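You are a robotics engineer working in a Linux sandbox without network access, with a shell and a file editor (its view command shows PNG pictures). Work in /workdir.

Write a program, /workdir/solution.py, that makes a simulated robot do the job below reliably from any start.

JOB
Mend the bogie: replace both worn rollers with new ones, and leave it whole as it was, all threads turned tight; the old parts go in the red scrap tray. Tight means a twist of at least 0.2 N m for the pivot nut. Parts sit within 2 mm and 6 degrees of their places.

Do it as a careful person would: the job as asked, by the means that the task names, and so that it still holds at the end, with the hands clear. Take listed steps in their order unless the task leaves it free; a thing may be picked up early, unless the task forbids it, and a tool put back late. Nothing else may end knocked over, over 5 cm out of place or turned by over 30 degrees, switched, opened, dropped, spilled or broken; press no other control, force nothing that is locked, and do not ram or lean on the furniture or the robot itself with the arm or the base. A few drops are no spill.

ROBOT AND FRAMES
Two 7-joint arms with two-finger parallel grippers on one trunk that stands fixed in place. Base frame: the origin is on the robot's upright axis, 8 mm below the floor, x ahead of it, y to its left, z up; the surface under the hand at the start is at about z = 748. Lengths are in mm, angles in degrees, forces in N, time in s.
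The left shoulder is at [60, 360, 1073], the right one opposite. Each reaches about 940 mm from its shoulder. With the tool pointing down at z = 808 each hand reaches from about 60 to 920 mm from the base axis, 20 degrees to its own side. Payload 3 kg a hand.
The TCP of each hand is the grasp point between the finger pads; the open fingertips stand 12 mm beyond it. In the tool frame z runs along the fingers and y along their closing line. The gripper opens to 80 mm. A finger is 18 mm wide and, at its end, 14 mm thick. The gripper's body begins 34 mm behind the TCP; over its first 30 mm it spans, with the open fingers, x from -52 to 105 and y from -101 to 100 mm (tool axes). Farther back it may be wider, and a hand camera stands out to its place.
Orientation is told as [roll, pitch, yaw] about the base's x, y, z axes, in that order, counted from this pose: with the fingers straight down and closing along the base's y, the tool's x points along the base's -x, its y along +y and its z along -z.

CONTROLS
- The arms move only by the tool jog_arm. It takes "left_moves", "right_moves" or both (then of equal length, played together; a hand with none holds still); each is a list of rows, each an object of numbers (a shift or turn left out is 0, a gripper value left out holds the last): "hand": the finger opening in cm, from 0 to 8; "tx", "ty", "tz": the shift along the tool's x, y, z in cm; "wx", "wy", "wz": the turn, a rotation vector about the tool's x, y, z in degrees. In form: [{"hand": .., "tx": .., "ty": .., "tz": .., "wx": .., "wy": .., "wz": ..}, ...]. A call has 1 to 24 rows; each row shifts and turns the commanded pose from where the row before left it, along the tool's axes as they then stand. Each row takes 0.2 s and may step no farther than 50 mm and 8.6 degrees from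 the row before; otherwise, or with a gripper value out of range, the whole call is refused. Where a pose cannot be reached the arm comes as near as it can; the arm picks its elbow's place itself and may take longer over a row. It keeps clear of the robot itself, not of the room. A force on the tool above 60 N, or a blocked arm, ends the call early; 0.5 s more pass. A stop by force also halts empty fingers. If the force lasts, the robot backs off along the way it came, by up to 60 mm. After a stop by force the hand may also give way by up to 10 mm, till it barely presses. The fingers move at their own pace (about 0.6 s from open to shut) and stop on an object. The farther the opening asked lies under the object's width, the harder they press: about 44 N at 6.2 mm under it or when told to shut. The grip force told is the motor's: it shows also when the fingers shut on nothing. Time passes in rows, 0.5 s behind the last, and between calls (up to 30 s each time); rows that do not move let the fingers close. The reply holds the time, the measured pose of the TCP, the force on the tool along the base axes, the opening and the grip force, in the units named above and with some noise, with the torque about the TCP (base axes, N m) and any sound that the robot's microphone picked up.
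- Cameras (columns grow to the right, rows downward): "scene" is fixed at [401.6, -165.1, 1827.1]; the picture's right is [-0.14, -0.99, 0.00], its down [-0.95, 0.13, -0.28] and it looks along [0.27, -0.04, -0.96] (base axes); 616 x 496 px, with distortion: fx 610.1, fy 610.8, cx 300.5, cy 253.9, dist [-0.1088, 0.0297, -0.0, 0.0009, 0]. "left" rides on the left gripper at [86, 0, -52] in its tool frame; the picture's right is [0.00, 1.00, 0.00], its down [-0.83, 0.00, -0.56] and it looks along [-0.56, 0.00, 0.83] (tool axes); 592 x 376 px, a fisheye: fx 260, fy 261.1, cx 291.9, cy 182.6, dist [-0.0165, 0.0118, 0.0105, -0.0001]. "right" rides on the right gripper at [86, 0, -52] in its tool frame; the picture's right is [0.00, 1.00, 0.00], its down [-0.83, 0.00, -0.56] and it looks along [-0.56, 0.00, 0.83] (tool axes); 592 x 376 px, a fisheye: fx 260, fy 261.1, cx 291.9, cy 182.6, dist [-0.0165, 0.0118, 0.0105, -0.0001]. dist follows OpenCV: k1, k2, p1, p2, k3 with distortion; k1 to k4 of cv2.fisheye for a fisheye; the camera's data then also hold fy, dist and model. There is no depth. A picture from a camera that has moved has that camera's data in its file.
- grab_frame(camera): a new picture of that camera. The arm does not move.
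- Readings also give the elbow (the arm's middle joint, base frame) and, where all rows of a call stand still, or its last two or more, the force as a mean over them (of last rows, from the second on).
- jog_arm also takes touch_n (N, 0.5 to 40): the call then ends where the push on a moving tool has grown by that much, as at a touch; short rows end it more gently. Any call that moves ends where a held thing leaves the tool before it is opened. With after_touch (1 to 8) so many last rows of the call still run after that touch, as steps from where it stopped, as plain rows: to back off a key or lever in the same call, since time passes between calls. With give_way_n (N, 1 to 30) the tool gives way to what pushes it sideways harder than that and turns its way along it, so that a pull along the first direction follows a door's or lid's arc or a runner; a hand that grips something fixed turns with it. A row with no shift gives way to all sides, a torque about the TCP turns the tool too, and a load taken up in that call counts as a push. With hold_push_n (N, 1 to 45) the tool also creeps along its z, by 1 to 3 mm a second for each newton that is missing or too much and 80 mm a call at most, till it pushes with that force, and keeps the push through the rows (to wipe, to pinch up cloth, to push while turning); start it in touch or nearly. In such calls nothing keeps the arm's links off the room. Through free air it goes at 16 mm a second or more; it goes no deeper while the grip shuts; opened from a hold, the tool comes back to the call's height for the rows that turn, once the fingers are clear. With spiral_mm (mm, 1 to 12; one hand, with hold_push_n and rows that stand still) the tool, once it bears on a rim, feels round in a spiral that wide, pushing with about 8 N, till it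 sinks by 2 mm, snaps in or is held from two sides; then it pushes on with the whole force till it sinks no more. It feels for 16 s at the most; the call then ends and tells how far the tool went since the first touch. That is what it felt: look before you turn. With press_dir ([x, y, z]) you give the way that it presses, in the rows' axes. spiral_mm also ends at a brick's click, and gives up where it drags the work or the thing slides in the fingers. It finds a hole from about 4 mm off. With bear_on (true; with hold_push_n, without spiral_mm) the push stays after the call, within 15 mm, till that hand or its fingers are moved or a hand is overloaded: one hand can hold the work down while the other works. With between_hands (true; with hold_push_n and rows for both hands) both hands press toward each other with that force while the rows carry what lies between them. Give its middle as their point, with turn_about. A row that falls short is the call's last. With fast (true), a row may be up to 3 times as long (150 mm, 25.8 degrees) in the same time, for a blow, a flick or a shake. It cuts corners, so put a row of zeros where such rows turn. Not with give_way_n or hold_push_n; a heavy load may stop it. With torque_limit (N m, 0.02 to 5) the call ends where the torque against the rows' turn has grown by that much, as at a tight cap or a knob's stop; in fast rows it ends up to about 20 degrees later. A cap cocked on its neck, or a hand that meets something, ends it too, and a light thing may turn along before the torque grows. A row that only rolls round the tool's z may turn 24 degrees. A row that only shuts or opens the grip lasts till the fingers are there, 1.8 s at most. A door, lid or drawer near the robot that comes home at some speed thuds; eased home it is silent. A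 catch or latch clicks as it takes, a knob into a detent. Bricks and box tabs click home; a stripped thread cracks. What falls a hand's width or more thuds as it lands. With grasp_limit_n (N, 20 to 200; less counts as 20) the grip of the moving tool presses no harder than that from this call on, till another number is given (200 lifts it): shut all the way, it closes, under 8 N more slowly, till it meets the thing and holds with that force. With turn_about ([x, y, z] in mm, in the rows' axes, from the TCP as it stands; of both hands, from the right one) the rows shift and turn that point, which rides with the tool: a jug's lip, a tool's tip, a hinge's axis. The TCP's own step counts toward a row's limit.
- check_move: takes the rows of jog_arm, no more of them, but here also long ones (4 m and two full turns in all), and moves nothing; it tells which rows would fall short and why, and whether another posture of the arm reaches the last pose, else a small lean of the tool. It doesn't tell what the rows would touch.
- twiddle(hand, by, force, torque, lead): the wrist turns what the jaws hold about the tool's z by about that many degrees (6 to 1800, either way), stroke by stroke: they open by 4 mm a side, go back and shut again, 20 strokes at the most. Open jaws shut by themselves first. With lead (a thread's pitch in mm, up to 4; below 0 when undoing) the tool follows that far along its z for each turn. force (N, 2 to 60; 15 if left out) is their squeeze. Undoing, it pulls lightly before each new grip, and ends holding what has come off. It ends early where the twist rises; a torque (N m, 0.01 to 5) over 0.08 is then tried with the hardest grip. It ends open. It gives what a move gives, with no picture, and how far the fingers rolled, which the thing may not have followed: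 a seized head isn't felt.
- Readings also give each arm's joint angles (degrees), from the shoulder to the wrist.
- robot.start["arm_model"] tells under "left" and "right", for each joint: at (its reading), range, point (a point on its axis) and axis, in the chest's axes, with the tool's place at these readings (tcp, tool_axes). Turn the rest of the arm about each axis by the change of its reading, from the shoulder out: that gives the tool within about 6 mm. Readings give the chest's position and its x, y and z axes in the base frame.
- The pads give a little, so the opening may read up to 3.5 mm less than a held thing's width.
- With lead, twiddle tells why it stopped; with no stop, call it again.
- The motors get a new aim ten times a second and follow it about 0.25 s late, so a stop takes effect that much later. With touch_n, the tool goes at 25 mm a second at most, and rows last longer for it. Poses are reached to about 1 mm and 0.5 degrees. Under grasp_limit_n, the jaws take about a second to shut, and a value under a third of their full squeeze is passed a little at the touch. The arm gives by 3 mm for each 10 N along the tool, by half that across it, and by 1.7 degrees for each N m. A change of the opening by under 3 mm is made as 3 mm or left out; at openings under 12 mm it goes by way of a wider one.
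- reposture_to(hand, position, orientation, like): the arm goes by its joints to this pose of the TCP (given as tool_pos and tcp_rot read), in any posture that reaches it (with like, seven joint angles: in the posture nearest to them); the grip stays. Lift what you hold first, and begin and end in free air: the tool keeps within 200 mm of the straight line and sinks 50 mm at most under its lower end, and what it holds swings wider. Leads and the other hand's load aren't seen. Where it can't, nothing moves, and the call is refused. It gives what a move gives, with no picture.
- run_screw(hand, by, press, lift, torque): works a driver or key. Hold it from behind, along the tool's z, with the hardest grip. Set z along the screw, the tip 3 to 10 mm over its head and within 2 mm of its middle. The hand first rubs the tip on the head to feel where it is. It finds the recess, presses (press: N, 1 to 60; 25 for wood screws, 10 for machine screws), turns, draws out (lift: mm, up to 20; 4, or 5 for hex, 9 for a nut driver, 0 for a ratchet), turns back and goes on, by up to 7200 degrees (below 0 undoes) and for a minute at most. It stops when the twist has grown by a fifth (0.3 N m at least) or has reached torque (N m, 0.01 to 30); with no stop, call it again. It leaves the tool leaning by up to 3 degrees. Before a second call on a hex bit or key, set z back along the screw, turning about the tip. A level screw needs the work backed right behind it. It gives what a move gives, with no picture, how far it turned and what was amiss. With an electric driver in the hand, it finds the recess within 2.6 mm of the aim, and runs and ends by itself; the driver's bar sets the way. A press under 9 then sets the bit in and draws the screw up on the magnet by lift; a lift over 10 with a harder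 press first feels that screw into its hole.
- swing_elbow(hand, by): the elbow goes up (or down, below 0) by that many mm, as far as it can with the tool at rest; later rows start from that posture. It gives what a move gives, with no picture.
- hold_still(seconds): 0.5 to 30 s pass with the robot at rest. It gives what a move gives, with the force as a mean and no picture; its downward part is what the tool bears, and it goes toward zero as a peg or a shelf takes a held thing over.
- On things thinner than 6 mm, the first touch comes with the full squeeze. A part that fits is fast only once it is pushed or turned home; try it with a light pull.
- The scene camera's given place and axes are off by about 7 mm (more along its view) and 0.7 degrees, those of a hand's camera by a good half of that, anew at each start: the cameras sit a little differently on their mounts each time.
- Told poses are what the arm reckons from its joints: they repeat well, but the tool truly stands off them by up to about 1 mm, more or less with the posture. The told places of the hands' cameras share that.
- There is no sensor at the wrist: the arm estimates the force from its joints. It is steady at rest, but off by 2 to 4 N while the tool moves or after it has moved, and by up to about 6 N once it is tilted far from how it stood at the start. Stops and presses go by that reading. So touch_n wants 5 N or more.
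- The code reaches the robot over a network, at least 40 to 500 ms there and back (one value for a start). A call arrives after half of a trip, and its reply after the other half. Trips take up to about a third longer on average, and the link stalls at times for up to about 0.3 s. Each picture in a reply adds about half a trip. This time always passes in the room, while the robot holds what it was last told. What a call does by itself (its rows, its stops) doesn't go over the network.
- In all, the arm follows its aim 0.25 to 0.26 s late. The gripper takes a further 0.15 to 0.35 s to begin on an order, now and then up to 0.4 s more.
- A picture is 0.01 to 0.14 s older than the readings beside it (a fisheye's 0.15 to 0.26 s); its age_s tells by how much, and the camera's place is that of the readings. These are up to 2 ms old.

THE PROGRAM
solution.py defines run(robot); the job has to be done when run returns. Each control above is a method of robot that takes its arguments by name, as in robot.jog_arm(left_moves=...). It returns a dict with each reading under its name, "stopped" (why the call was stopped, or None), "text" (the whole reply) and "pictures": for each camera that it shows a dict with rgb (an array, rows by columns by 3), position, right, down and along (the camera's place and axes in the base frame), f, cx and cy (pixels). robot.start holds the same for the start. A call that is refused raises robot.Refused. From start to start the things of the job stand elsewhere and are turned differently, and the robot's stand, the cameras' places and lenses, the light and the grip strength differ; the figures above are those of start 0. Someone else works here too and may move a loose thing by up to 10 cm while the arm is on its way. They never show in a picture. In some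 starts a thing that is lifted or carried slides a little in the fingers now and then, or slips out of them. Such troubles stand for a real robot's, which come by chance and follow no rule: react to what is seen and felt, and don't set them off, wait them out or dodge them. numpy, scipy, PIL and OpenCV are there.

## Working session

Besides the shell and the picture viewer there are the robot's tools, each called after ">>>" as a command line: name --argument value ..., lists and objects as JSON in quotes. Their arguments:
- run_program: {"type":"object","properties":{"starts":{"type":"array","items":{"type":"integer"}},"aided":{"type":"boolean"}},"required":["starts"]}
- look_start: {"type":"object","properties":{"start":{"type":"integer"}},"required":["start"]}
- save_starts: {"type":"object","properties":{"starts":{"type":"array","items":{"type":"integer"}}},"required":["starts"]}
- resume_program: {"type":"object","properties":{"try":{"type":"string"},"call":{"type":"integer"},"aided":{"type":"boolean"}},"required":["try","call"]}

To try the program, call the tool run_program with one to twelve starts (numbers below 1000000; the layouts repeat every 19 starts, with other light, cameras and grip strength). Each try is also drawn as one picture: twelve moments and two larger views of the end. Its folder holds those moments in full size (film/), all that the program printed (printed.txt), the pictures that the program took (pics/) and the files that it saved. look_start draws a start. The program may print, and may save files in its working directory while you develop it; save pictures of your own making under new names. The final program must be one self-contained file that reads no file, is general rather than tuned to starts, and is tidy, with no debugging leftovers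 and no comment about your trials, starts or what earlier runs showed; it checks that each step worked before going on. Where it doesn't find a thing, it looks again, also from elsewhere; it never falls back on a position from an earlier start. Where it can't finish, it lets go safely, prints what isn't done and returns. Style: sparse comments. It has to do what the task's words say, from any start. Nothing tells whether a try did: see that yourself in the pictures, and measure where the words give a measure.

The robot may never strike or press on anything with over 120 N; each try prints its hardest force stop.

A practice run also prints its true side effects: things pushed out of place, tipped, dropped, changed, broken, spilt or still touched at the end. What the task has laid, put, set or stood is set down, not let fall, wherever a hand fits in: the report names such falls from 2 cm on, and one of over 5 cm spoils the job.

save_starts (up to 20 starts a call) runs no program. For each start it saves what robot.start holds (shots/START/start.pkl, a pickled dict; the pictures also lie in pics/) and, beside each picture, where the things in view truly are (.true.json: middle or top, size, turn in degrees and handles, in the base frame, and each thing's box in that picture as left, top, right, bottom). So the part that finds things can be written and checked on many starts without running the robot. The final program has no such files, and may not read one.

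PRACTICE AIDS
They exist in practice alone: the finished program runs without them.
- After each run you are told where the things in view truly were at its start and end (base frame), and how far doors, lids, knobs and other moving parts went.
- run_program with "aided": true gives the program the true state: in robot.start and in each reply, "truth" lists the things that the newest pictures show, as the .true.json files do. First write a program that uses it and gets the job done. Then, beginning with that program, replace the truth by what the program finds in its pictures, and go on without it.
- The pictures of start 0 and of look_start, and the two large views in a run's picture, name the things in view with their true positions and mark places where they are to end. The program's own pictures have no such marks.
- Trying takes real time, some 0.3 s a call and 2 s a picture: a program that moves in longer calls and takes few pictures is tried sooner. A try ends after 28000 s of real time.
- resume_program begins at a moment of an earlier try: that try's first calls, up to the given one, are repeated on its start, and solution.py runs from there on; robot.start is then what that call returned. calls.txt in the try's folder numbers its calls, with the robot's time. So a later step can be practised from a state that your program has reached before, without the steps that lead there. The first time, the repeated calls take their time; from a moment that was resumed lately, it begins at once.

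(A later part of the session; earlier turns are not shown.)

View /workdir/v/a.png

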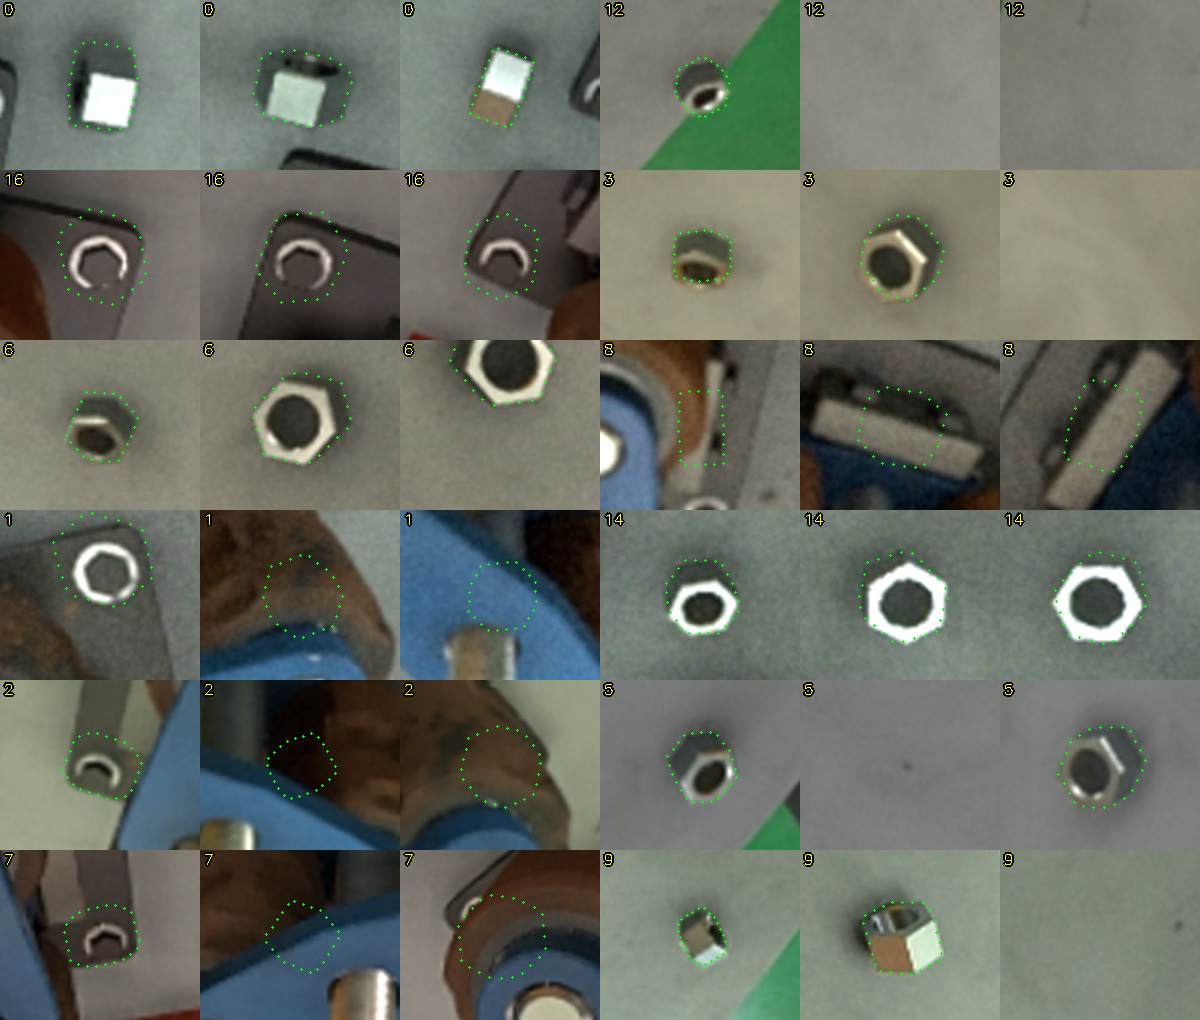

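```bash
cd /workdir; sed -n '/    # Choosing grips/,/    # The nut/p' dev/p5_job.py; sed -n '/    def jog/,/    def is_twisted/p' dev/p4_arm.py
```

```text
    # Choosing grips and places

    def effort(self, arm, tool, hand, solids, slack=0):
        """How awkward a tool pose is; infinite if it is out of reach or the hand would hit something."""
        stretches = arm.stretch(tool), arm.stretch(tool.at_height(self.cruise))
        if max(stretches) > LONGEST_STRETCH + slack or min(stretches) < SHORTEST_STRETCH - 5 * slack:
            return np.inf
        if abs(arm.roll(tool)) > 145 + slack or tool.R[2, 2] > -0.5:
            return np.inf
        points = np.vstack([tool.place(hand), arm.wrist(tool) + WRIST_UNDERSIDE])
        low = points[points[:, 2] < max(points[:, 2].min(), self.bench + STUD_TOP) + 20]
        clearance = np.maximum(gaps(low, solids), 4 * (low[:, 2:] - np.array(solids)[:, -1])).min(0)
        if clearance.min() < 3 - slack or low[:, 2].min() < self.bench + 0.5 - slack:
            return np.inf
        room = np.min(self.map.room(points) + 0.25 * (points[:, 2] - self.bench))
        mishaps = sum(apart(pose, tool) < 30 and norm(rotvec(pose.R.T @ tool.R)) < 20 for pose in arm.mishaps)
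        return (lean(tool.R) / 12 + max(0, max(stretches) - 660) / 15 + ((arm.roll(tool) - 25) / 90) ** 2
                + np.sum(np.maximum(0, 22 - clearance) ** 2) / 60 + max(0, 20 - room) / 6 + 10 * mishaps)

    def best_place(self, arm, item, held, places, slack=0):
        """The least effort, with its goal and pose, among (goal, pose) pairs."""
        hand, solids, to_tool = hand_points(opening_for(item.part)), self.solids(item), held.inverse()
        options = [(goal.toll + self.effort(arm, pose @ to_tool, hand, solids, slack), goal, pose) for goal, pose in places]
        return min(options, key=lambda option: option[0], default=(np.inf, None, None))

    def best_grip(self, item, places):
        """The arm and the grip that suit both the place where the item lies and one of the others."""
        hand, solids = hand_points(opening_for(item.part)), self.solids(item)
        least, best = np.inf, None
        for cramped in (False, True):
            options = [(self.effort(arm, grip, hand, solids) + 3 * cramped, arm, grip)
                       for grip in grips(item, cramped) for arm in self.arms]
            for effort, arm, grip in sorted(options, key=lambda option: option[0])[:150]:
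                if effort < least:
                    worthwhile = [(goal, pose) for goal, pose in places if effort + goal.toll < least]
                    effort += self.best_place(arm, item, grip.inverse() @ item.pose, worthwhile)[0]
                if effort < least:
                    least, best = effort, (arm, grip)
            if least < 12:
                break
        return best

    def free_spots(self, item, count=3):
        """Bare places on the bench near the bogie; a roller's should suit both arms."""
        points = self.bogie.p + lattice((-300, 0), (-300, 300), (0, 0), step=20)
        size = np.hypot(*item.part.hull[:, :2].T).max()
        room = np.minimum(gaps(points, self.solids(item)).min(1), self.map.room(points) - 30) - size
        arms = self.arms if item.part.hull is ROLLER_HULL else [self.main]
        reach = np.max([np.linalg.norm((points - arm.shoulder)[:, :2], axis=1) for arm in arms], 0)
        merit = (np.minimum(room, 70) - 0.15 * np.linalg.norm(points - self.bogie.p, axis=1)
                 - np.maximum(reach - 700, 0) / len(arms) ** 2)
        spots = []
        for k in np.argsort(-merit):
            if room[k] > 5 and len(spots) < count and all(norm(points[k] - spot) > 50 for spot in spots):
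                spots.append(points[k])
        return spots

    def on_bench(self, item, upright=True, toll=0):
        def poses():
            ways = [Pose(UP * (item.part.height if upright else item.part.width) / 2, spin(yaw) @ R)
                    for yaw in range(0, 360, 30) for R in ([np.eye(3), ON_SIDE @ ON_SIDE] if upright else [ON_SIDE])]
            return [Pose(spot + way.p, way.R) for spot in self.free_spots(item) for way in ways]

        return Goal(poses, lambda: not item.seated, toll=toll)

    def into_tray(self, item):
        def poses():
            z = TRAY_FLOOR + (WORN.height - TRAY.height) / 2
            spots = [self.tray.pose @ Pose(vec(x, y, z), np.eye(3)) for x in (-52, 52) for y in (0, -25, 25)]
            others = [other.pose for other in self.items if other is not item and other is not self.tray]
            room = [min(apart(spot, other) for other in others) for spot in spots]
            spots = [spot for spot, r in zip(spots, room) if r >= min(90, max(room))][:6:2]
            return [pose for spot in spots for pose in variants(WORN, spot)]

        return Goal(poses, lambda: self.in_tray(item.pose, 25), watch=self.tray)

    def onto_bogie(self, item):
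        def poses():
            return [pose for seat in item.seats if self.is_free(item, seat) for pose in variants(item.part, seat)]

        top = PLATE_TOP if item.part is NEW else STUD_TOP
        entry = self.bench + top - (item.seats[0].p[2] - item.part.height / 2)
        return Goal(poses, lambda: item.seated, entry)

    # Moving parts

    def transfer(self, item, goal):
        """Brings the item to the goal, by way of the bench if one grip does not suit both places or gave trouble."""
        troubles, toll, regrip = [], 8, False
        for _ in range(16):
            stops = [self.on_bench(item, True, toll), self.on_bench(item, False, toll + 30)]
            arm = next((arm for arm in self.arms if arm.load is item), None)
            try:
                if not arm:
                    for sought in (goal.watch, item):
                        if sought and sought.lost:
                            self.find(sought)
                    if goal.reached():
                        return
                    arm, regrip = self.pick(item, [goal] + stops), False
                if arm:
                    self.put(arm, stops if regrip else [goal] + stops)
                    toll += 15
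            except Trouble as trouble:
                troubles.append(str(trouble))
                regrip = True
                self.recover()
                if troubles.count(str(trouble)) > 3:
                    break
        raise Trouble(f"the {item.part.name} could not be brought to its place ({'; '.join(set(troubles))})")

    def recover(self):
        for arm in self.arms:
            if not arm.load:
                arm.jaws(max(arm.opening, 50))
            arm.rise(self.cruise, 20)
            if arm.is_twisted():
                arm.untwist()

    def pick(self, item, goals):
        """Takes the item and returns the arm, or None if it has been moved meanwhile."""
        if item is self.nut and item.seated:
            return self.unscrew()
        plan = self.best_grip(item, places_of(goals))
        if not plan:
            item.lost = not item.seated
            raise Trouble(f"no hand can get at the {item.part.name}")
        arm, grip = plan
        part, held = item.part, grip.inverse() @ item.pose
        opening = opening_for(part)
        if not item.seated:
            back = (self.cruise - grip.p[2]) / grip.R[2, 2] * (lean(grip.R) < 40)
            self.travel(arm, Pose(grip.p + grip.R[:, 2] * back, grip.R).at_height(self.cruise), opening)
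            if not self.follow(item, arm.look()):
                return None
        self.travel(arm, (item.pose @ held.inverse()).raised(55), opening, within=1.9)
        if not item.seated and not self.follow(item, arm.look()):
            return None
        grip = item.pose @ held.inverse()
        arm.move(grip.raised(42), within=1.5)
        if arm.creep(grip) and arm.pose.p[2] > grip.p[2] + 2.5:
            raise arm.mishap(grip, f"the fingers touched something on the way to the {part.name}")
        if not item.seated and part is not NUT and not self.follow(item, arm.look()):
            return None
        arm.jaws(0)
        if not -4 < arm.opening - part.width < 5:
            arm.jaws(opening)
            item.lost = True
            raise Trouble(f"the jaws did not close on the {part.name}")
        self.lift(arm, item)
        return arm

    def lift(self, arm, item):
        held = arm.pose.inverse() @ item.pose
        arm.load, arm.held = item, Pose(held.p * [1, 0, 1], held.R)
        height, was_seated, item.seated = self.safe_height(arm, arm.pose), item.seated, False
        arm.rise(height if was_seated else arm.pose.p[2] + 20, 10)
        arm.rise(height)

    def check_grip(self, arm):
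        """Measures how far the load has slid in the jaws; returns the picture."""
        part, tool, view = arm.load.part, arm.pose, arm.look()
        twist = float(part is PLATE)
        slides = [(0, z, 0) for z in range(-part.height // 10, part.height // 2 + 1, 2 + part.height // 15)]
        stages = [(slides, [0.3 if part is NUT else 0.7, 0.3, 4, 0.1, 0.1, twist], 0.38)]
        if part is not NUT:
            stages.append((list(product((-9, 0, 9), (0, 9), (-12, 0, 12))), [4, 0.4, 4, 0.5, 6, 3 * twist], 0.55))
        for offsets, freedom, enough in stages:
            starts = [tool @ Pose(vec(x, 0, z), turn([0, pitch, 0])) @ arm.held for x, z, pitch in [(0, 0, 0)] + offsets]
            fits = [fit(part, start, [view], freedom, tool.R, spans=(14, 10, 6, 4, 3)) for start in starts]
            scores = [agreement(part, pose, [view]) for pose in fits]
            scores[0] += 0.05
            if max(scores) > enough:
                arm.held = tool.inverse() @ fits[int(np.argmax(scores))]
                break
        return view

    def put(self, arm, goals):
        item = arm.load
        effort, goal, pose = self.best_place(arm, item, arm.held, places_of(goals), slack=3)
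        if effort == np.inf:
            raise Trouble(f"there is no place for the {item.part.name}")
        self.fly(arm, pose @ arm.held.inverse())
        view = self.check_grip(arm)
        if goal.watch:
            view.screens.append((arm.pose @ arm.held).place(item.part.hull))
            view.open = view.open_pixels()
            if not self.follow(goal.watch, view):
                return
        lookout = goal.entry + leeway(item.part) + 20 * bool(goal.watch)
        arm.move((pose @ arm.held.inverse()).raised(lookout), within=1.9)
        self.check_grip(arm)
        tool = pose @ arm.held.inverse()
        if not arm.is_at(tool.raised(lookout), 1.0):
            arm.move(tool.raised(lookout), within=1.0)
        touched = arm.creep(tool.raised(-8))
        if goal.entry and arm.pose.p[2] > tool.p[2] + 1.5:
            arm.feel_in()
        slack = 3 if goal.entry else 6
        if abs(arm.pose.p[2] - tool.p[2]) > slack:
            self.check_grip(arm)
        if not touched or abs((arm.pose @ arm.held).p[2] - pose.p[2]) > slack:
            raise arm.mishap(tool, f"the {item.part.name} did not come to rest where it should")
        item.pose = pose if goal.entry else Pose((arm.pose @ arm.held).p, pose.R).at_height(pose.p[2])
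        item.seated, arm.load = bool(goal.entry), None
        arm.jaws(opening_for(item.part))
        arm.rise(arm.pose.p[2] + 25, 8)
        arm.rise(arm.pose.p[2] + 40)
        view = arm.look()
        if not item.seated:
            self.follow(item, view)
        elif item is not self.nut and not sits_at(item.part, pose, [view]):
            item.lost = True

    # The nut
    def jog(self, rows, **options):
        """Plays the rows and tells why they stopped, if they did."""
        for k in range(0, len(rows), 24):
            stopped = self.call("jog_arm", **{f"{self.hand}_moves": rows[k:k + 24]}, **options)
            if self.load:
                self.check_load(stopped)
            if stopped:
                return stopped
        return None

    def check_load(self, stopped):
        if stopped and "left the tool" in stopped:
            self.call("hold_still", seconds=1)
        if self.opening < self.load.part.width - 12:
            item, self.load = self.load, None
            item.pose, item.lost = self.pose @ self.held, True
            raise Trouble(f"the {item.part.name} slipped out")

    def way(self, goal, count):
        """Poses from here to the goal, by a way that stays within reach and keeps the last joint in range."""
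        start = self.pose
        swing = wrap(yaw_of(goal.R) - yaw_of(start.R))
        slew = self.azimuth(goal.p) - self.azimuth(start.p)
        roll = self.read("joint angles")[6] - ROLL_MIDDLE
        swing = min((swing + k for k in (0, -360, 360)), key=lambda s: abs(roll + self.side * (s - slew)))
        bend = rotvec(start.R.T @ spin(-swing) @ goal.R)
        longest = max(self.stretch(start), self.stretch(goal), EASY_STRETCH)
        between = [Pose(start.p + (goal.p - start.p) * share, spin(swing * share) @ start.R @ turn(bend * share))
                   for share in np.arange(1, count) / count]
        return [start, *(self.within_reach(pose, longest) if abs(swing) > 10 else pose for pose in between), goal]

    def rows(self, goal, step):
        count = 1
        while True:
            poses = self.way(goal, count)
            moves = [a.inverse() @ b for a, b in zip(poses, poses[1:])]
            excess = max(max(norm(move.p) / step, norm(rotvec(move.R)) / 6.5) for move in moves)
            if excess <= 1:
                return [dict(zip(("tx", "ty", "tz", "wx", "wy", "wz"), [*(move.p / 10).tolist(), *rotvec(move.R).tolist()]))
                        for move in moves]
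            count = int(np.ceil(count * excess))

    def is_at(self, goal, within):
        return norm(self.pose.p - goal.p) < within and norm(rotvec(self.pose.R.T @ goal.R)) < within

    def move(self, goal, step=40, opening=None, within=3.0):
        for _ in range(3):
            rows = self.rows(goal, min(step, 30) if self.load else step) + [STILL] * (1 + (within < 2))
            if opening is not None:
                rows[0]["hand"] = opening / 10
            stopped = self.jog(rows)
            if stopped:
                raise self.mishap(goal, f"the {self.hand} arm was stopped: {stopped}")
            if self.is_at(goal, within):
                return
        if not self.is_at(goal, 3):
            raise self.mishap(goal, f"the {self.hand} arm falls short")

    def is_twisted(self):
```

```bash
cd /workdir; ls dev runs; cat dev/build.sh; cat dev/p1_geom.py dev/p2_parts.py
```

```text
dev:
bak1
base0.py
base1.py
build.sh
ctx.sh
dropper.py
e1.py
e2.py
e3.py
e4.py
e5.py
e6.py
e7.py
e8.py
ed.py
find_test.py
found0.pkl
found1.pkl
inhand.py
lib.py
mont.py
p1_geom.py
p2_parts.py
p3_vision.py
p4_arm.py
p5_job.py
plan_test.py
slides.py
t.py
trace.py
util.py
vis0.py
x_stats.py

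runs:
002_start1
003_start0
004_start0
005_start0
006_start0
007_start0
008_start0
009_start1
009_start10
009_start13
009_start17
009_start2
009_start3
009_start5
009_start6
010_start0
011_start0
011_start1
012_start0
012_start1
012_start13
012_start2
012_start3
012_start5
013_start3
014_start10
014_start13
014_start14
014_start16
014_start17
014_start18
014_start3
014_start4
014_start6
014_start7
014_start8
014_start9
015_start13
016_start10
016_start11
016_start12
016_start13
016_start15
016_start16
016_start18
016_start19
016_start20
016_start21
016_start4
016_start7
017_start0
017_start1
017_start12
017_start14
017_start16
017_start2
017_start3
017_start5
017_start6
017_start7
017_start8
017_start9
cd /workdir; cat dev/p[0-9]_*.py > solution.py; [ "$1" = final ] || cat dev/trace.py >> solution.py; python3 -m py_compile solution.py && wc -l solution.py
"""Mends the bogie: nut and side plate off, worn rollers into the tray, new rollers on, plate and nut back."""
from collections import namedtuple
from contextlib import suppress
from itertools import product

import cv2
import numpy as np
from scipy import ndimage
from scipy.spatial.transform import Rotation

UP = np.array([0.0, 0.0, 1.0])
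FINGERS_DOWN = np.diag([-1.0, 1.0, -1.0])


class Trouble(Exception):
    """A step did not work out as planned."""


class Pose(namedtuple("Pose", "p R")):
    def __matmul__(self, other):
        return Pose(self.p + self.R @ other.p, self.R @ other.R)

    def inverse(self):
        return Pose(-self.R.T @ self.p, self.R.T)

    def place(self, points):
        return points @ self.R.T + self.p

    def raised(self, dz):
        return Pose(self.p + UP * dz, self.R)

    def at_height(self, z):
        return self.raised(z - self.p[2])


def vec(*values):
    return np.array(values, float)


def norm(v):
    return float(np.linalg.norm(v))


def apart(a, b):
    """Level distance between two poses."""
    return norm((a.p - b.p)[:2])


def wrap(angle, period=360):
    return (angle + period / 2) % period - period / 2


def turn(rotvec):
    return Rotation.from_rotvec(np.array(rotvec, float), degrees=True).as_matrix()


def rotvec(R):
    return Rotation.from_matrix(R).as_rotvec(degrees=True)


def spin(yaw):
    c, s = np.cos(np.radians(yaw)), np.sin(np.radians(yaw))
    return np.array([[c, -s, 0], [s, c, 0], [0, 0, 1]])


def bearing(v):
    return float(np.degrees(np.arctan2(v[1], v[0])))


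def lean(R):
    """Angle between the z axis and the upright, whichever end is up."""
    return float(np.degrees(np.arccos(min(1.0, abs(R[2, 2])))))


def aim(yaw, tilt=0):
    """Tool axes with a level closing line; the fingers lean by tilt toward the heading yaw."""
    return spin(yaw) @ turn([0, -tilt, 0]) @ FINGERS_DOWN


def yaw_of(R):
    return bearing(R[:, 1]) - 90


def circle(radius, x=0.0, count=48):
    a = np.arange(count) * 2 * np.pi / count
    return np.column_stack([x + radius * np.cos(a), radius * np.sin(a), np.zeros(count)])


def prism(outline, height):
    return np.vstack([outline + UP * height / 2, outline - UP * height / 2])


def lattice(*spans, step):
    """Points that fill a box, corners included."""
    return np.array(list(product(*(np.linspace(a, b, 1 + int(np.ceil(abs(b - a) / step))) for a, b in spans))))


# Sizes in mm; heights are counted from the bench.
BENCH = 748.0
PIN_OFFSET = 48.0
ROLLER_SEAT = 38.0
PLATE_TOP = 109.0
STUD_TOP = 127.5
THREAD_LENGTH = 12.5
TRAY_HALF = vec(100, 75)
TRAY_FLOOR = 4.0
FINGERTIP = 12.3

# A part's z is along its hole. Rims are the edges on its end faces; width is what the jaws close on.
Part = namedtuple("Part", "name tone hull rims height width")
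ROLLER_HULL = np.vstack([prism(circle(r), h) for r, h in ((29, 54), (28.2, 58), (26, 60))])
PLATE_OUTLINE = np.vstack([circle(17, -PIN_OFFSET), circle(17, PIN_OFFSET), [[0, 23, 0], [0, -23, 0]]])
TRAY_OUTLINE = np.array([[x, y, 0] for x in (-1, 1) for y in (-1, 1)]) * vec(*TRAY_HALF, 0)
HEXAGON = circle(14.2, count=6)
PLATE = Part("side plate", "blue", prism(PLATE_OUTLINE, 10), [circle(9.7, -PIN_OFFSET), circle(9.7, PIN_OFFSET)], 10, 46)
NEW = Part("new roller", "orange", ROLLER_HULL, [circle(21)], 60, 58)
WORN = Part("worn roller", "brown", ROLLER_HULL, [], 60, 58)
NUT = Part("pivot nut", "steel", prism(HEXAGON, 15), [0.98 * HEXAGON, circle(8.5)], 15, 25)
TRAY = Part("scrap tray", "red", prism(TRAY_OUTLINE, 36), [], 36, 150)

ON_SIDE = turn([90, 0, 0])


def size_of(part):
    return np.hypot(*part.hull[:, :2].T).max()


def resting(part, R, floor):
    return Pose(UP * (floor - np.min(part.hull @ R[2])), R)


def rests(part, floor):
    """The ways in which a part may lie on a level surface, at the base frame's axis."""
    yaws = {PLATE.name: range(0, 180, 10), TRAY.name: range(0, 180, 10), NUT.name: range(0, 60, 15)}
    ways = [spin(yaw) for yaw in yaws.get(part.name, [0])]
    if part.name not in (PLATE.name, TRAY.name):
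        ways += [spin(yaw) @ ON_SIDE for yaw in range(0, 180, 15)]
    return [resting(part, R, floor) for R in ways]


def leans(part, floor):
    """The ways in which a fallen part may lean against something."""
    tips = [(30, 0, 0), (60, 0, 0)] + [(90, 0, 0), (0, 25, 0), (0, 50, 0)] * (part is PLATE)
    return [resting(part, spin(yaw) @ turn(tip), floor) for tip in tips for yaw in range(0, 360, 24)]


def sliding(part, pose, shift, rise=0.0):
    """Freedom of a fit for a part on a level surface; an upright roller shows no turn."""
    return [shift, shift, rise, 0, 0, 0 if part.hull is ROLLER_HULL and lean(pose.R) < 45 else 10]


def finger_boxes(opening):
    inner = opening / 2
    boxes = [((-10, 10), (inner, inner + 15), (-7, FINGERTIP)), ((-10, 10), (inner + 7, inner + 22), (-20, -7)),
             ((-11, 11), (inner + 8, inner + 28), (-34, -20))]
    return [(x, (side * y[0], side * y[1]), z) for x, y, z in boxes for side in (-1, 1)]


def solid(pose, top, radius, half=(0, 0), offset=(0, 0)):
    """An upright block with round corners, as a row of numbers."""
    yaw = bearing(pose.R[:, 0])
    x, y, _ = pose.p + spin(yaw) @ vec(*offset, 0)
    return [x, y, np.cos(np.radians(yaw)), np.sin(np.radians(yaw)), *half, radius, top]


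def gaps(points, solids):
    """Level distance of each point from each solid."""
    x, y, c, s, half_x, half_y, radius, _ = np.array(solids).T
    dx, dy = points[:, :1] - x, points[:, 1:2] - y
    return np.hypot(np.maximum(np.abs(c * dx + s * dy) - half_x, 0),
                    np.maximum(np.abs(c * dy - s * dx) - half_y, 0)) - radius


def inside(points, solids, margin=0):
    return np.any((gaps(points, solids) < margin) & (points[:, 2:] < np.array(solids)[:, -1] - 1), 1)


def solids_of(part, pose):
    top = pose.place(part.hull)[:, 2].max()
    if part is TRAY:
        walls = [solid(pose, top, 2, TRAY_HALF * along, (TRAY_HALF - 2) * along[::-1] * side)
                 for along in np.eye(2) for side in (-1, 1)]
        return walls + [solid(pose, top - part.height + TRAY_FLOOR, 0, TRAY_HALF)]
    if part is PLATE:
        radius = 5 + 16 * np.hypot(*pose.R[:2, 1])
        return [solid(pose, top, radius, (max(0, 65 * np.hypot(*pose.R[:2, 0]) - radius), 0))]
    if lean(pose.R) < 30:
        return [solid(pose, top, size_of(part))]
    return [solid(Pose(pose.p, spin(bearing(pose.R[:, 2]))), top, 0, (part.height / 2, size_of(part)))]


def frame_solids(bogie):
    """The fixed parts of the bogie, whose pose lies on the bench under the stud."""
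    z = bogie.p[2]
    pins = [solid(bogie, z + PLATE_TOP, 9, offset=(side * PIN_OFFSET, 0)) for side in (-1, 1)]
    bolts = [solid(bogie, z + 13, 8, offset=corner) for corner in product((-63, 63), (-44, 44))]
    stud = [solid(bogie, z + STUD_TOP, 9), solid(bogie, z + PLATE_TOP - PLATE.height, 11)]
    beam, block = solid(bogie, z + ROLLER_SEAT - 1, 20, (PIN_OFFSET - 2, 0)), solid(bogie, z + 26, 0, (35, 40))
    return [*pins, *bolts, *stud, beam, block, solid(bogie, z + 7, 0, (75, 57))]
```

```bash
cd /workdir; cat dev/p3_vision.py dev/p4_arm.py
```

```text
def ramp(x, low, high):
    return np.clip((x - low) / (high - low), 0, 1)


class View:
    """A picture with its camera.

    mount is the camera's measured offset from its told place. screens are convex bodies close to it that block
    the view; solids stand on the bench and hide what is behind them.
    """

    def __init__(self, picture, mount, screens=()):
        self.lens, self.mount, self.screens = picture, mount, screens
        self.told = np.array(picture["position"], float)
        self.axes = Rotation.from_matrix(np.column_stack([picture[k] for k in ("right", "down", "along")])).as_matrix()
        self.fisheye = picture.get("model") == "fisheye"
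        self.rgb = self.balanced(picture["rgb"])
        self.tones, self.solids = {}, []
        self.open = self.open_pixels()

    def open_pixels(self):
        v, u = np.indices(self.rgb.shape[:2])
        mask = ((u > 2) & (u < u.max() - 2) & (v > 2) & (v < v.max() - 2)).astype(np.uint8)
        if self.fisheye:
            mask[np.hypot(u - self.lens["cx"], v - self.lens["cy"]) > 0.48 * u.max()] = 0
        for points in self.screens:
            outline = cv2.convexHull(np.rint(self.project(points)).astype(np.int32))
            cv2.fillConvexPoly(mask, outline, 0)
            cv2.polylines(mask, [outline], True, 0, 8)
        return mask

    @staticmethod
    def balanced(rgb):
        """Scales the colours so that the grey bench reads 100."""
        x = cv2.blur(rgb, (5, 5))[::4, ::4].reshape(-1, 3).astype(float)
        x = x[(x.min(1) > 20) & (x.max(1) < 240)]
        if len(x) < 50:
            return rgb.astype(np.float32)
        chroma = np.log(x[:, [0, 2]] / x[:, [1]])
        grey, cast = x[:, 1] > 0, vec(-0.03, -0.08)
        for radius in (0.3, 0.2, 0.12, 0.08):
            near = np.linalg.norm(chroma - cast, axis=1) < radius
            if near.sum() > 50:
                grey, cast = near, np.median(chroma[near], 0)
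        white = np.exp([cast[0], 0, cast[1]]) * np.median(x[grey, 1])
        return (rgb * (100 / white)).astype(np.float32)

    def tone(self, name):
        """How much each pixel looks like the named colour, from 0 to 1."""
        if name not in self.tones:
            r, g, b = cv2.split(cv2.GaussianBlur(self.rgb, (0, 0), 0.7))
            warmth = (r - b) / (r + b + 10)
            hue = (g - b) / np.maximum(r - b, 1)
            light = np.log(r + g + b + 30)

            def standing_out():
                coarse = np.clip((light - 3.4) * 60, 0, 255).astype(np.uint8)
                return ramp(np.abs(light - 3.4 - cv2.medianBlur(coarse, 81) / 60), 0.03, 0.3)

            def plain():
                smooth = cv2.medianBlur(light, 5)
                even = cv2.morphologyEx(smooth, cv2.MORPH_GRADIENT, np.ones((5, 5))) < 0.2
                tint = cv2.blur(np.dstack([warmth, (2 * g - r - b) / (2 * g + r + b + 20)]), (5, 5))
                return even & (np.abs(tint).max(2) < 0.08) & (np.abs(smooth - np.log(330)) < 0.7)

            makers = {
                "bench": plain,
                "blue": lambda: ramp(-warmth, 0, 0.35) * ramp((b - g) / (b + g + 10), -0.08, -0.01),
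                "orange": lambda: ramp(warmth, 0.1, 0.65) * ramp(hue, 0.08, 0.24) * ramp(-hue, -0.7, -0.52),
                "brown": lambda: ramp(warmth, 0.05, 0.25) * ramp(hue, 0.12, 0.26) * ramp(-r, -110, -80),
                "red": lambda: ramp(warmth, 0.08, 0.35) * ramp(-hue, -0.4, -0.25),
                "steel": lambda: standing_out() * ramp(-np.abs(warmth), -0.35, -0.2),
                "shade": lambda: np.dstack([2.5 * light, 2.5 * warmth]),
            }
            self.tones[name] = makers[name]().astype(np.float32)
        return self.tones[name]

    def frame(self, mount=None):
        mount = self.mount if mount is None else mount
        return Pose(self.told + self.axes @ mount[:3], self.axes @ turn(mount[3:]))

    def project(self, points, mount=None):
        eye, axes = self.frame(mount)
        c = (points - eye) @ axes
        k = self.lens["dist"]
        r = np.hypot(c[..., 0], c[..., 1]) + 1e-9
        if self.fisheye:
            a = np.minimum(np.arctan2(r, c[..., 2]), 1.6)
            bent = a * np.polyval([k[3], k[2], k[1], k[0], 1], a * a)
        else:
            a = np.minimum(r / np.maximum(c[..., 2], 1e-6), 1.2)
            bent = a * np.polyval([k[4], k[1], k[0], 1], a * a)
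        return np.stack([self.lens["cx"] + self.lens["f"] * bent * c[..., 0] / r,
                         self.lens["cy"] + self.lens["fy"] * bent * c[..., 1] / r], -1)

    def sample(self, image, uv, how=cv2.INTER_LINEAR):
        flat = uv.reshape(-1, uv.shape[-2], 2).astype(np.float32)
        values = cv2.remap(image, flat, None, how, borderMode=cv2.BORDER_REPLICATE)
        return values.reshape(uv.shape[:-1] + image.shape[2:])

    def shows(self, uv):
        return self.sample(self.open, uv, cv2.INTER_NEAREST) > 0

    def unhidden(self, points):
        flat = points.reshape(-1, 3)
        clear = np.ones(len(flat), bool)
        if self.solids:
            rays = self.told - flat
            steps = flat + np.arange(6, 200, 9)[:, None, None] * rays / np.linalg.norm(rays, axis=1, keepdims=True)
            low = steps[..., 2] < max(s[-1] for s in self.solids)
            clear[np.nonzero(low)[1][inside(steps[low], self.solids, 2.5)]] = False
        return clear.reshape(points.shape[:-1])


def spaced(loop, gauge, count):
    """Points spread along a closed line, evenly as measured on gauge, and the points just after them."""
    loop, gauge = np.vstack([loop, loop[:1]]), np.vstack([gauge, gauge[:1]])
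    length = np.append(0, np.cumsum(np.linalg.norm(np.diff(gauge, axis=0), axis=1)))
    return [np.column_stack([np.interp((np.arange(count) + shift) * length[-1] / count, length, c) for c in loop.T])
            for shift in (0.5, 0.6)]


def contour(part, pose, view, count=100):
    """Points of the part's visible edges (part frame) and their normals in the picture, out of the material."""
    eye = pose.inverse().place(view.frame().p)
    rays = part.hull - eye
    ahead = -eye / norm(eye)
    flat = (rays @ np.linalg.svd(ahead[None])[2][1:].T) / np.maximum(rays @ ahead, 1)[:, None]
    order = cv2.convexHull((flat * 1000).astype(np.float32), returnPoints=False)[:, 0]
    loops = [(*spaced(part.hull[order], flat[order], count), 1)]
    if abs(eye[2]) > part.height / 2 + 0.25 * norm(eye):
        for rim in part.rims:
            rim = rim + UP * np.sign(eye[2]) * part.height / 2
            loops.append((*spaced(rim, rim, int(count * norm(np.ptp(rim, axis=0)) / (3 * part.width)) + 12), -1))
    points, normals = [], []
    for here, onward, sign in loops:
        a, b = view.project(pose.place(here)), view.project(pose.place(onward))
        n = (b - a)[:, ::-1] * [1, -1]
        n /= np.linalg.norm(n, axis=1, keepdims=True) + 1e-12
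        points.append(here)
        normals.append(n * sign * np.sign(np.sum(n * (a - a.mean(0)))))
    return np.vstack(points), np.vstack(normals)


def find_edges(part, pose, view, span):
    """Seeks the part's edge within span px of each contour point; also counts the points that are in sight."""
    points, normals = contour(part, pose, view)
    uv = view.project(pose.place(points))
    offsets = np.arange(-span - 3, span + 3.01, 0.5)
    line = uv[:, None] + offsets[:, None] * normals[:, None]
    side = normals[:, None, ::-1] * [1, -1]
    shiny = part.tone == "steel"
    image = view.tone("shade" if shiny else part.tone)
    profile = np.mean([view.sample(image, line + k * side) for k in (-1.2, 0, 1.2)], 0)
    s = np.arange(-3, 3.01, 0.5)
    kernel = -s * np.exp(-s * s / 3.5)
    step = cv2.filter2D(profile, -1, kernel[None] / kernel[:6].sum())[:, 6:-6]
    if shiny:
        step = np.linalg.norm(step, axis=2)
        step = step / (0.6 + step)
    offsets = offsets[6:-6]
    best = np.argmax(step * (1 - 0.4 * (offsets / span) ** 2), 1).clip(1, len(offsets) - 2)
    before, peak, after = (step[np.arange(len(best)), best + k] for k in (-1, 0, 1))
    shift = offsets[best] + 0.5 * np.clip((before - after) / np.minimum(2 * (before - 2 * peak + after), -1e-6), -1, 1)
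    shown = view.shows(uv) & view.unhidden(pose.place(points))
    found = shown & (peak > 0.2) & (np.abs(shift) < span - 0.4)
    return points[found], normals[found], (uv + shift[:, None] * normals)[found], shown.sum()


def agreement(part, pose, views, least=40):
    """Share of the part's contour that meets an edge in the pictures; at least so many points are counted."""
    hits = total = 0
    for view in views:
        within = 1 + min(part.width, 56) / 80 * view.lens["f"] / norm(view.told - pose.p)
        points, normals, edges, count = find_edges(part, pose, view, within + 2)
        hits += np.sum(np.abs(np.sum((view.project(pose.place(points)) - edges) * normals, 1)) < within)
        total += count
    return hits / max(total, least)


def fit(part, pose, views, freedom, axes=np.eye(3), spans=(8, 5, 3, 3), calibrate=False):
    """Fits the part's contour to the pictures. freedom: likely shifts (mm) and turns (degrees) about axes.

    With calibrate, the mount of the one camera that took them is measured as well.
    """
    spread = np.concatenate([np.maximum(freedom, 1e-3), vec(2.5, 2.5, 6, 0.35, 0.35, 0.35)])[:12 if calibrate else 6]
    x = np.concatenate([np.zeros(6), views[0].mount])[:len(spread)]

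    def placed(x):
        return Pose(pose.p + axes @ x[:3], turn(axes @ x[3:6]) @ pose.R)

    def misses(x, edges):
        guess, mount = placed(x), x[6:] if calibrate else None
        return np.concatenate([np.sum((view.project(guess.place(points), mount) - seen) * normals, 1)
                               for view, (points, normals, seen, _) in zip(views, edges)])

    for span in spans:
        edges = [find_edges(part, placed(x), view, span) for view in views]
        r = misses(x, edges)
        J = np.column_stack([(misses(x + d, edges) - r) / 0.01 for d in 0.01 * np.eye(len(x))])
        change = np.zeros(len(x))
        for scale in (span / 2, span / 4, span / 6, span / 6):
            weight = 0.5 / (1 + ((r + J @ change) / scale) ** 2)
            change = -np.linalg.solve((J.T * weight) @ J + np.diag(spread ** -2.0),
                                      (J.T * weight) @ r + x / spread ** 2)
        x = x + change
        if calibrate:
            views[0].mount[:] = x[6:]
            for view in views:
                view.open = view.open_pixels()
    return placed(x)


def sits_at(part, seat, views):
    pose = fit(part, seat, views, sliding(part, seat, 1, 3))
    return norm(pose.p - seat.p) < 3.5 and agreement(part, pose, views) > 0.5


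def contrast(part, pose, views, shifts=np.zeros((1, 3))):
    """How much more of the part's colour lies just inside its outline than just outside, for each shift."""
    total = count = 0
    for view in views:
        points, normals = contour(part._replace(rims=()), pose, view, 48)
        uv = view.project(pose.place(points) + shifts[:, None])
        reach = normals * max(2, min(part.width / 9, 6) * view.lens["f"] / norm(view.told - pose.p))
        within, without = (view.sample(view.tone(part.tone), uv + k * reach) for k in (-1, 1))
        shown = view.shows(uv) & view.unhidden(pose.place(points))
        total, count = total + np.sum((within - without) * shown, 1), count + shown.sum(1)
    return total / np.maximum(count, 30)


def blobs(part, views, area, z):
    """Places at the height z where the pictures show much of the part's colour, the plainest first."""
    xs, ys = (np.arange(centre - half, centre + half, part.width / 8) for centre, half in zip(*area))
    points = np.stack([*np.meshgrid(xs, ys, indexing="ij"), np.full((len(xs), len(ys)), z)], -1)
    total = count = 0
    for view in views:
        uv = view.project(points)
        shown = view.shows(uv) & view.unhidden(points)
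        total, count = total + view.sample(view.tone(part.tone), uv) * shown, count + shown
    mean = (total / np.maximum(count, 1)).astype(np.float32)
    heat = cv2.GaussianBlur(mean, (0, 0), 3) - 0.8 * cv2.GaussianBlur(mean, (0, 0), 9)
    peaks = (heat == cv2.dilate(heat, np.ones((7, 7)))) & (heat > 0.05)
    return points[peaks][np.argsort(-heat[peaks])]


Match = namedtuple("Match", "merit agreement contrast pose")


def search(part, views, ways, area, possible=np.any, loose_z=0.0):
    """Matches of the part lying in one of the given ways, the best first; three views also show it lying askew."""
    size = size_of(part)
    shifts = lattice((-size / 2, size / 2), (-size / 2, size / 2), (0, 0), step=size / 12)
    seeds = blobs(part, views, area, np.median([way.p[2] for way in ways]))
    found = []
    for seed in [seed for seed in seeds if possible(seed)][:6]:
        guesses = [Pose(vec(seed[0], seed[1], way.p[2]), way.R) for way in ways]
        scores = np.array([contrast(part, guess, views, shifts) for guess in guesses])
        options = []
        for k in [k for k in np.argsort(-scores.max(1))[:3] if scores[k].max() > 0.15]:
            pose = Pose(guesses[k].p + shifts[scores[k].argmax()], guesses[k].R)
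            for freedom, weight in [(sliding(part, pose, 10, loose_z), 1)] + [([10] * 6, 0.8)] * (len(views) > 2):
                pose = fit(part, pose, views, freedom, spans=(8, 8, 5, 3, 3))
                agreed, score = agreement(part, pose, views, 30 + 35 * len(views)), contrast(part, pose, views)[0]
                options.append(Match(weight * agreed * score, agreed, score, pose))
        found += sorted(options, key=lambda match: -match.merit)[:1]
    return sorted(found, key=lambda match: -match.merit)


class BenchMap:
    """Tells how far a point is from the bench's edge and from things that are not part of the job."""
    STEP = 5.0
    CORNER = vec(250, -800)

    def __init__(self, views, z, solids, middle):
        xs, ys = (self.CORNER[k] + self.STEP * np.arange(n) for k, n in enumerate((200, 320)))
        points = np.stack([*np.meshgrid(xs, ys, indexing="ij"), np.full((len(xs), len(ys)), z)], -1)
        bare = gaps(points.reshape(-1, 3), solids).min(1).reshape(points.shape[:2]) < 30
        for view in views:
            uv = view.project(points)
            seen = view.shows(uv) & (view.sample(view.tone("bench"), uv) > 0.5)
            patches = ndimage.label(ndimage.binary_opening(seen, np.ones((5, 5))))[0]
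            bare |= np.isin(patches, patches[(patches > 0) & (points[..., 0] < middle[0])])
        patches = ndimage.label(ndimage.binary_opening(bare, np.ones((5, 5))))[0]
        bench = patches == patches[self.cell(middle)]
        holes = ndimage.label(~bench)[0]
        bench |= (np.bincount(holes.ravel()) * self.STEP ** 2 < 2500)[holes]
        self.distance = self.STEP * (ndimage.distance_transform_edt(bench) - ndimage.distance_transform_edt(~bench))
        self.surface = self.STEP * ndimage.distance_transform_edt(self.distance > -130) > 130

    def cell(self, points):
        index = np.clip(np.rint((points[..., :2] - self.CORNER) / self.STEP).astype(int), 0, [199, 319])
        return index[..., 0], index[..., 1]

    def room(self, points):
        return self.distance[self.cell(points)]

    def holds(self, point):
        return self.surface[self.cell(point)]


STILL = {"tx": 0.0}
SHORTEST_STRETCH, EASY_STRETCH, LONGEST_STRETCH = 300.0, 690.0, 710.0
ROLL_MIDDLE = -45.0
EASY_POSTURE = vec(0, -22, 0, 141, 0, 62, 0)
HAND_BAR = [((-20, 20), (y, y + 17), (-50, -33)) for y in range(-102, 102, 17)]
HAND_BODY = np.vstack([
    lattice((-16, 16), (-96, 96), (-33, -33), step=11), lattice((-24, 24), (-104, 104), (-98, -50), step=16),
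    lattice((-54, -30), (-17, 17), (-44, -44), step=12), lattice((95, 95), (-15, 15), (-46, -46), step=10),
    lattice((35, 113), (-15, 15), (-64, -64), step=15), lattice((-26, 26), (-100, -48), (-160, -110), step=18),
    *(circle(50, count=20) - UP * z for z in range(96, 161, 16))])
WRIST_UNDERSIDE = np.vstack([circle(r, count=r // 3) for r in (12, 31, 50)]) - UP * 65


def hand_points(opening):
    return np.vstack([HAND_BODY] + [lattice(*box, step=20) for box in finger_boxes(opening)])


class Arm:
    """One arm with its camera.

    load is the item in the jaws and held its pose in the tool frame; mishaps are tool poses that gave trouble.
    """

    def __init__(self, robot, hand, readings):
        self.robot, self.hand, self.readings = robot, hand, readings
        self.side = 1 if hand == "left" else -1
        self.shoulder = vec(60, 360 * self.side, 0) + readings["chest position"]
        self.home = Pose(vec(480, 400 * self.side, 1080), aim(0))
        self.mount = np.zeros(6)
        self.load = self.held = None
        self.mishaps = []

    def read(self, name):
        return self.readings[f"{self.hand}_{name}"]

    @property
    def pose(self):
        turned = Rotation.from_euler("xyz", self.read("tcp_rot"), degrees=True).as_matrix()
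        return Pose(vec(*self.read("tool_pos")), turned @ FINGERS_DOWN)

    @property
    def opening(self):
        return self.read("gripper_width")

    def azimuth(self, point):
        return bearing(point - self.shoulder)

    def wrist(self, tool):
        flange = tool.p - 207 * tool.R[:, 2]
        inward = self.shoulder - flange
        inward -= tool.R[:, 2] * (inward @ tool.R[:, 2])
        return flange + 88 * inward / norm(inward)

    def stretch(self, tool):
        return norm(self.wrist(tool) - self.shoulder)

    def roll(self, tool):
        """How far the last joint stands from the middle of its range."""
        return wrap(self.side * (yaw_of(tool.R) - self.azimuth(tool.p)) - ROLL_MIDDLE)

    def within_reach(self, tool, longest):
        """The pose, shifted level toward the shoulder or away from it as far as the arm needs."""
        stretch = self.stretch(tool)
        shift = np.clip(stretch, SHORTEST_STRETCH - 15, longest) - stretch
        return Pose(tool.p + spin(self.azimuth(tool.p))[:, 0] * shift, tool.R)

    def viewpoint(self, point, height, swing=0):
        """A tool pose that high above the point and aimed at it."""
        for tilt in (10, 20, 30, 40) if abs(swing) < 45 else (10,):
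            R = aim(self.azimuth(point) + swing, tilt)
            tool = Pose(point + R[:, 2] * height / R[2, 2], R)
            if self.stretch(tool) < EASY_STRETCH:
                break
        return self.within_reach(tool, EASY_STRETCH)

    def mishap(self, pose, what):
        self.mishaps.append(pose)
        return Trouble(what)

    def call(self, control, **arguments):
        try:
            reply = getattr(self.robot, control)(**arguments)
        except self.robot.Refused as refusal:
            raise Trouble(f"{control} was refused: {refusal}") from refusal
        self.readings.update(reply)
        return reply["stopped"]

    def jog(self, rows, **options):
        """Plays the rows and tells why they stopped, if they did."""
        for k in range(0, len(rows), 24):
            stopped = self.call("jog_arm", **{f"{self.hand}_moves": rows[k:k + 24]}, **options)
            if self.load:
                self.check_load(stopped)
            if stopped:
                return stopped
        return None

    def check_load(self, stopped):
        if stopped and "left the tool" in stopped:
            self.call("hold_still", seconds=1)
        if self.opening < self.load.part.width - 12:
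            item, self.load = self.load, None
            item.pose, item.lost = self.pose @ self.held, True
            raise Trouble(f"the {item.part.name} slipped out")

    def way(self, goal, count):
        """Poses from here to the goal, by a way that stays within reach and keeps the last joint in range."""
        start = self.pose
        swing = wrap(yaw_of(goal.R) - yaw_of(start.R))
        slew = self.azimuth(goal.p) - self.azimuth(start.p)
        roll = self.read("joint angles")[6] - ROLL_MIDDLE
        swing = min((swing + k for k in (0, -360, 360)), key=lambda s: abs(roll + self.side * (s - slew)))
        bend = rotvec(start.R.T @ spin(-swing) @ goal.R)
        longest = max(self.stretch(start), self.stretch(goal), EASY_STRETCH)
        between = [Pose(start.p + (goal.p - start.p) * share, spin(swing * share) @ start.R @ turn(bend * share))
                   for share in np.arange(1, count) / count]
        return [start, *(self.within_reach(pose, longest) if abs(swing) > 10 else pose for pose in between), goal]

    def rows(self, goal, step):
        count = 1
        while True:
            poses = self.way(goal, count)
            moves = [a.inverse() @ b for a, b in zip(poses, poses[1:])]
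            excess = max(max(norm(move.p) / step, norm(rotvec(move.R)) / 6.5) for move in moves)
            if excess <= 1:
                return [dict(zip(("tx", "ty", "tz", "wx", "wy", "wz"), [*(move.p / 10).tolist(), *rotvec(move.R).tolist()]))
                        for move in moves]
            count = int(np.ceil(count * excess))

    def is_at(self, goal, within):
        return norm(self.pose.p - goal.p) < within and norm(rotvec(self.pose.R.T @ goal.R)) < within

    def move(self, goal, step=40, opening=None, within=3.0):
        for _ in range(3):
            rows = self.rows(goal, min(step, 30) if self.load else step) + [STILL] * (1 + (within < 2))
            if opening is not None:
                rows[0]["hand"] = opening / 10
            stopped = self.jog(rows)
            if stopped:
                raise self.mishap(goal, f"the {self.hand} arm was stopped: {stopped}")
            if self.is_at(goal, within):
                return
        if not self.is_at(goal, 3):
            raise self.mishap(goal, f"the {self.hand} arm falls short")

    def is_twisted(self):
        return np.abs(self.read("joint angles") - EASY_POSTURE)[[0, 2, 4]].max() > 95

    def untwist(self):
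        self.jog(self.rows(self.home, 30))
        self.call("reposture_to", hand=self.hand, position=self.home.p.tolist(), orientation=[0, 0, 0],
                  like=EASY_POSTURE.tolist())

    def rise(self, z, step=40):
        if self.pose.p[2] < z - 3:
            self.move(self.pose.at_height(z), step, within=5)

    def creep(self, goal, touch=7):
        """Moves slowly to the goal; tells whether something was touched on the way."""
        return bool(self.jog(self.rows(goal, 4) + [STILL], touch_n=touch))

    def feel_in(self):
        """Presses down and circles till the held part sinks over its pin."""
        self.jog([STILL] * 4, hold_push_n=12, spiral_mm=5, press_dir=(self.pose.R.T @ -UP).tolist())

    def jaws(self, opening):
        self.jog([{"hand": min(opening, 80) / 10}])

    def look(self):
        picture = self.robot.grab_frame(camera=self.hand)["pictures"][self.hand]
        tool = self.pose
        screens = [tool.place(lattice(*box, step=200)) for box in HAND_BAR + finger_boxes(self.opening)]
        return View(picture, self.mount, screens)
```

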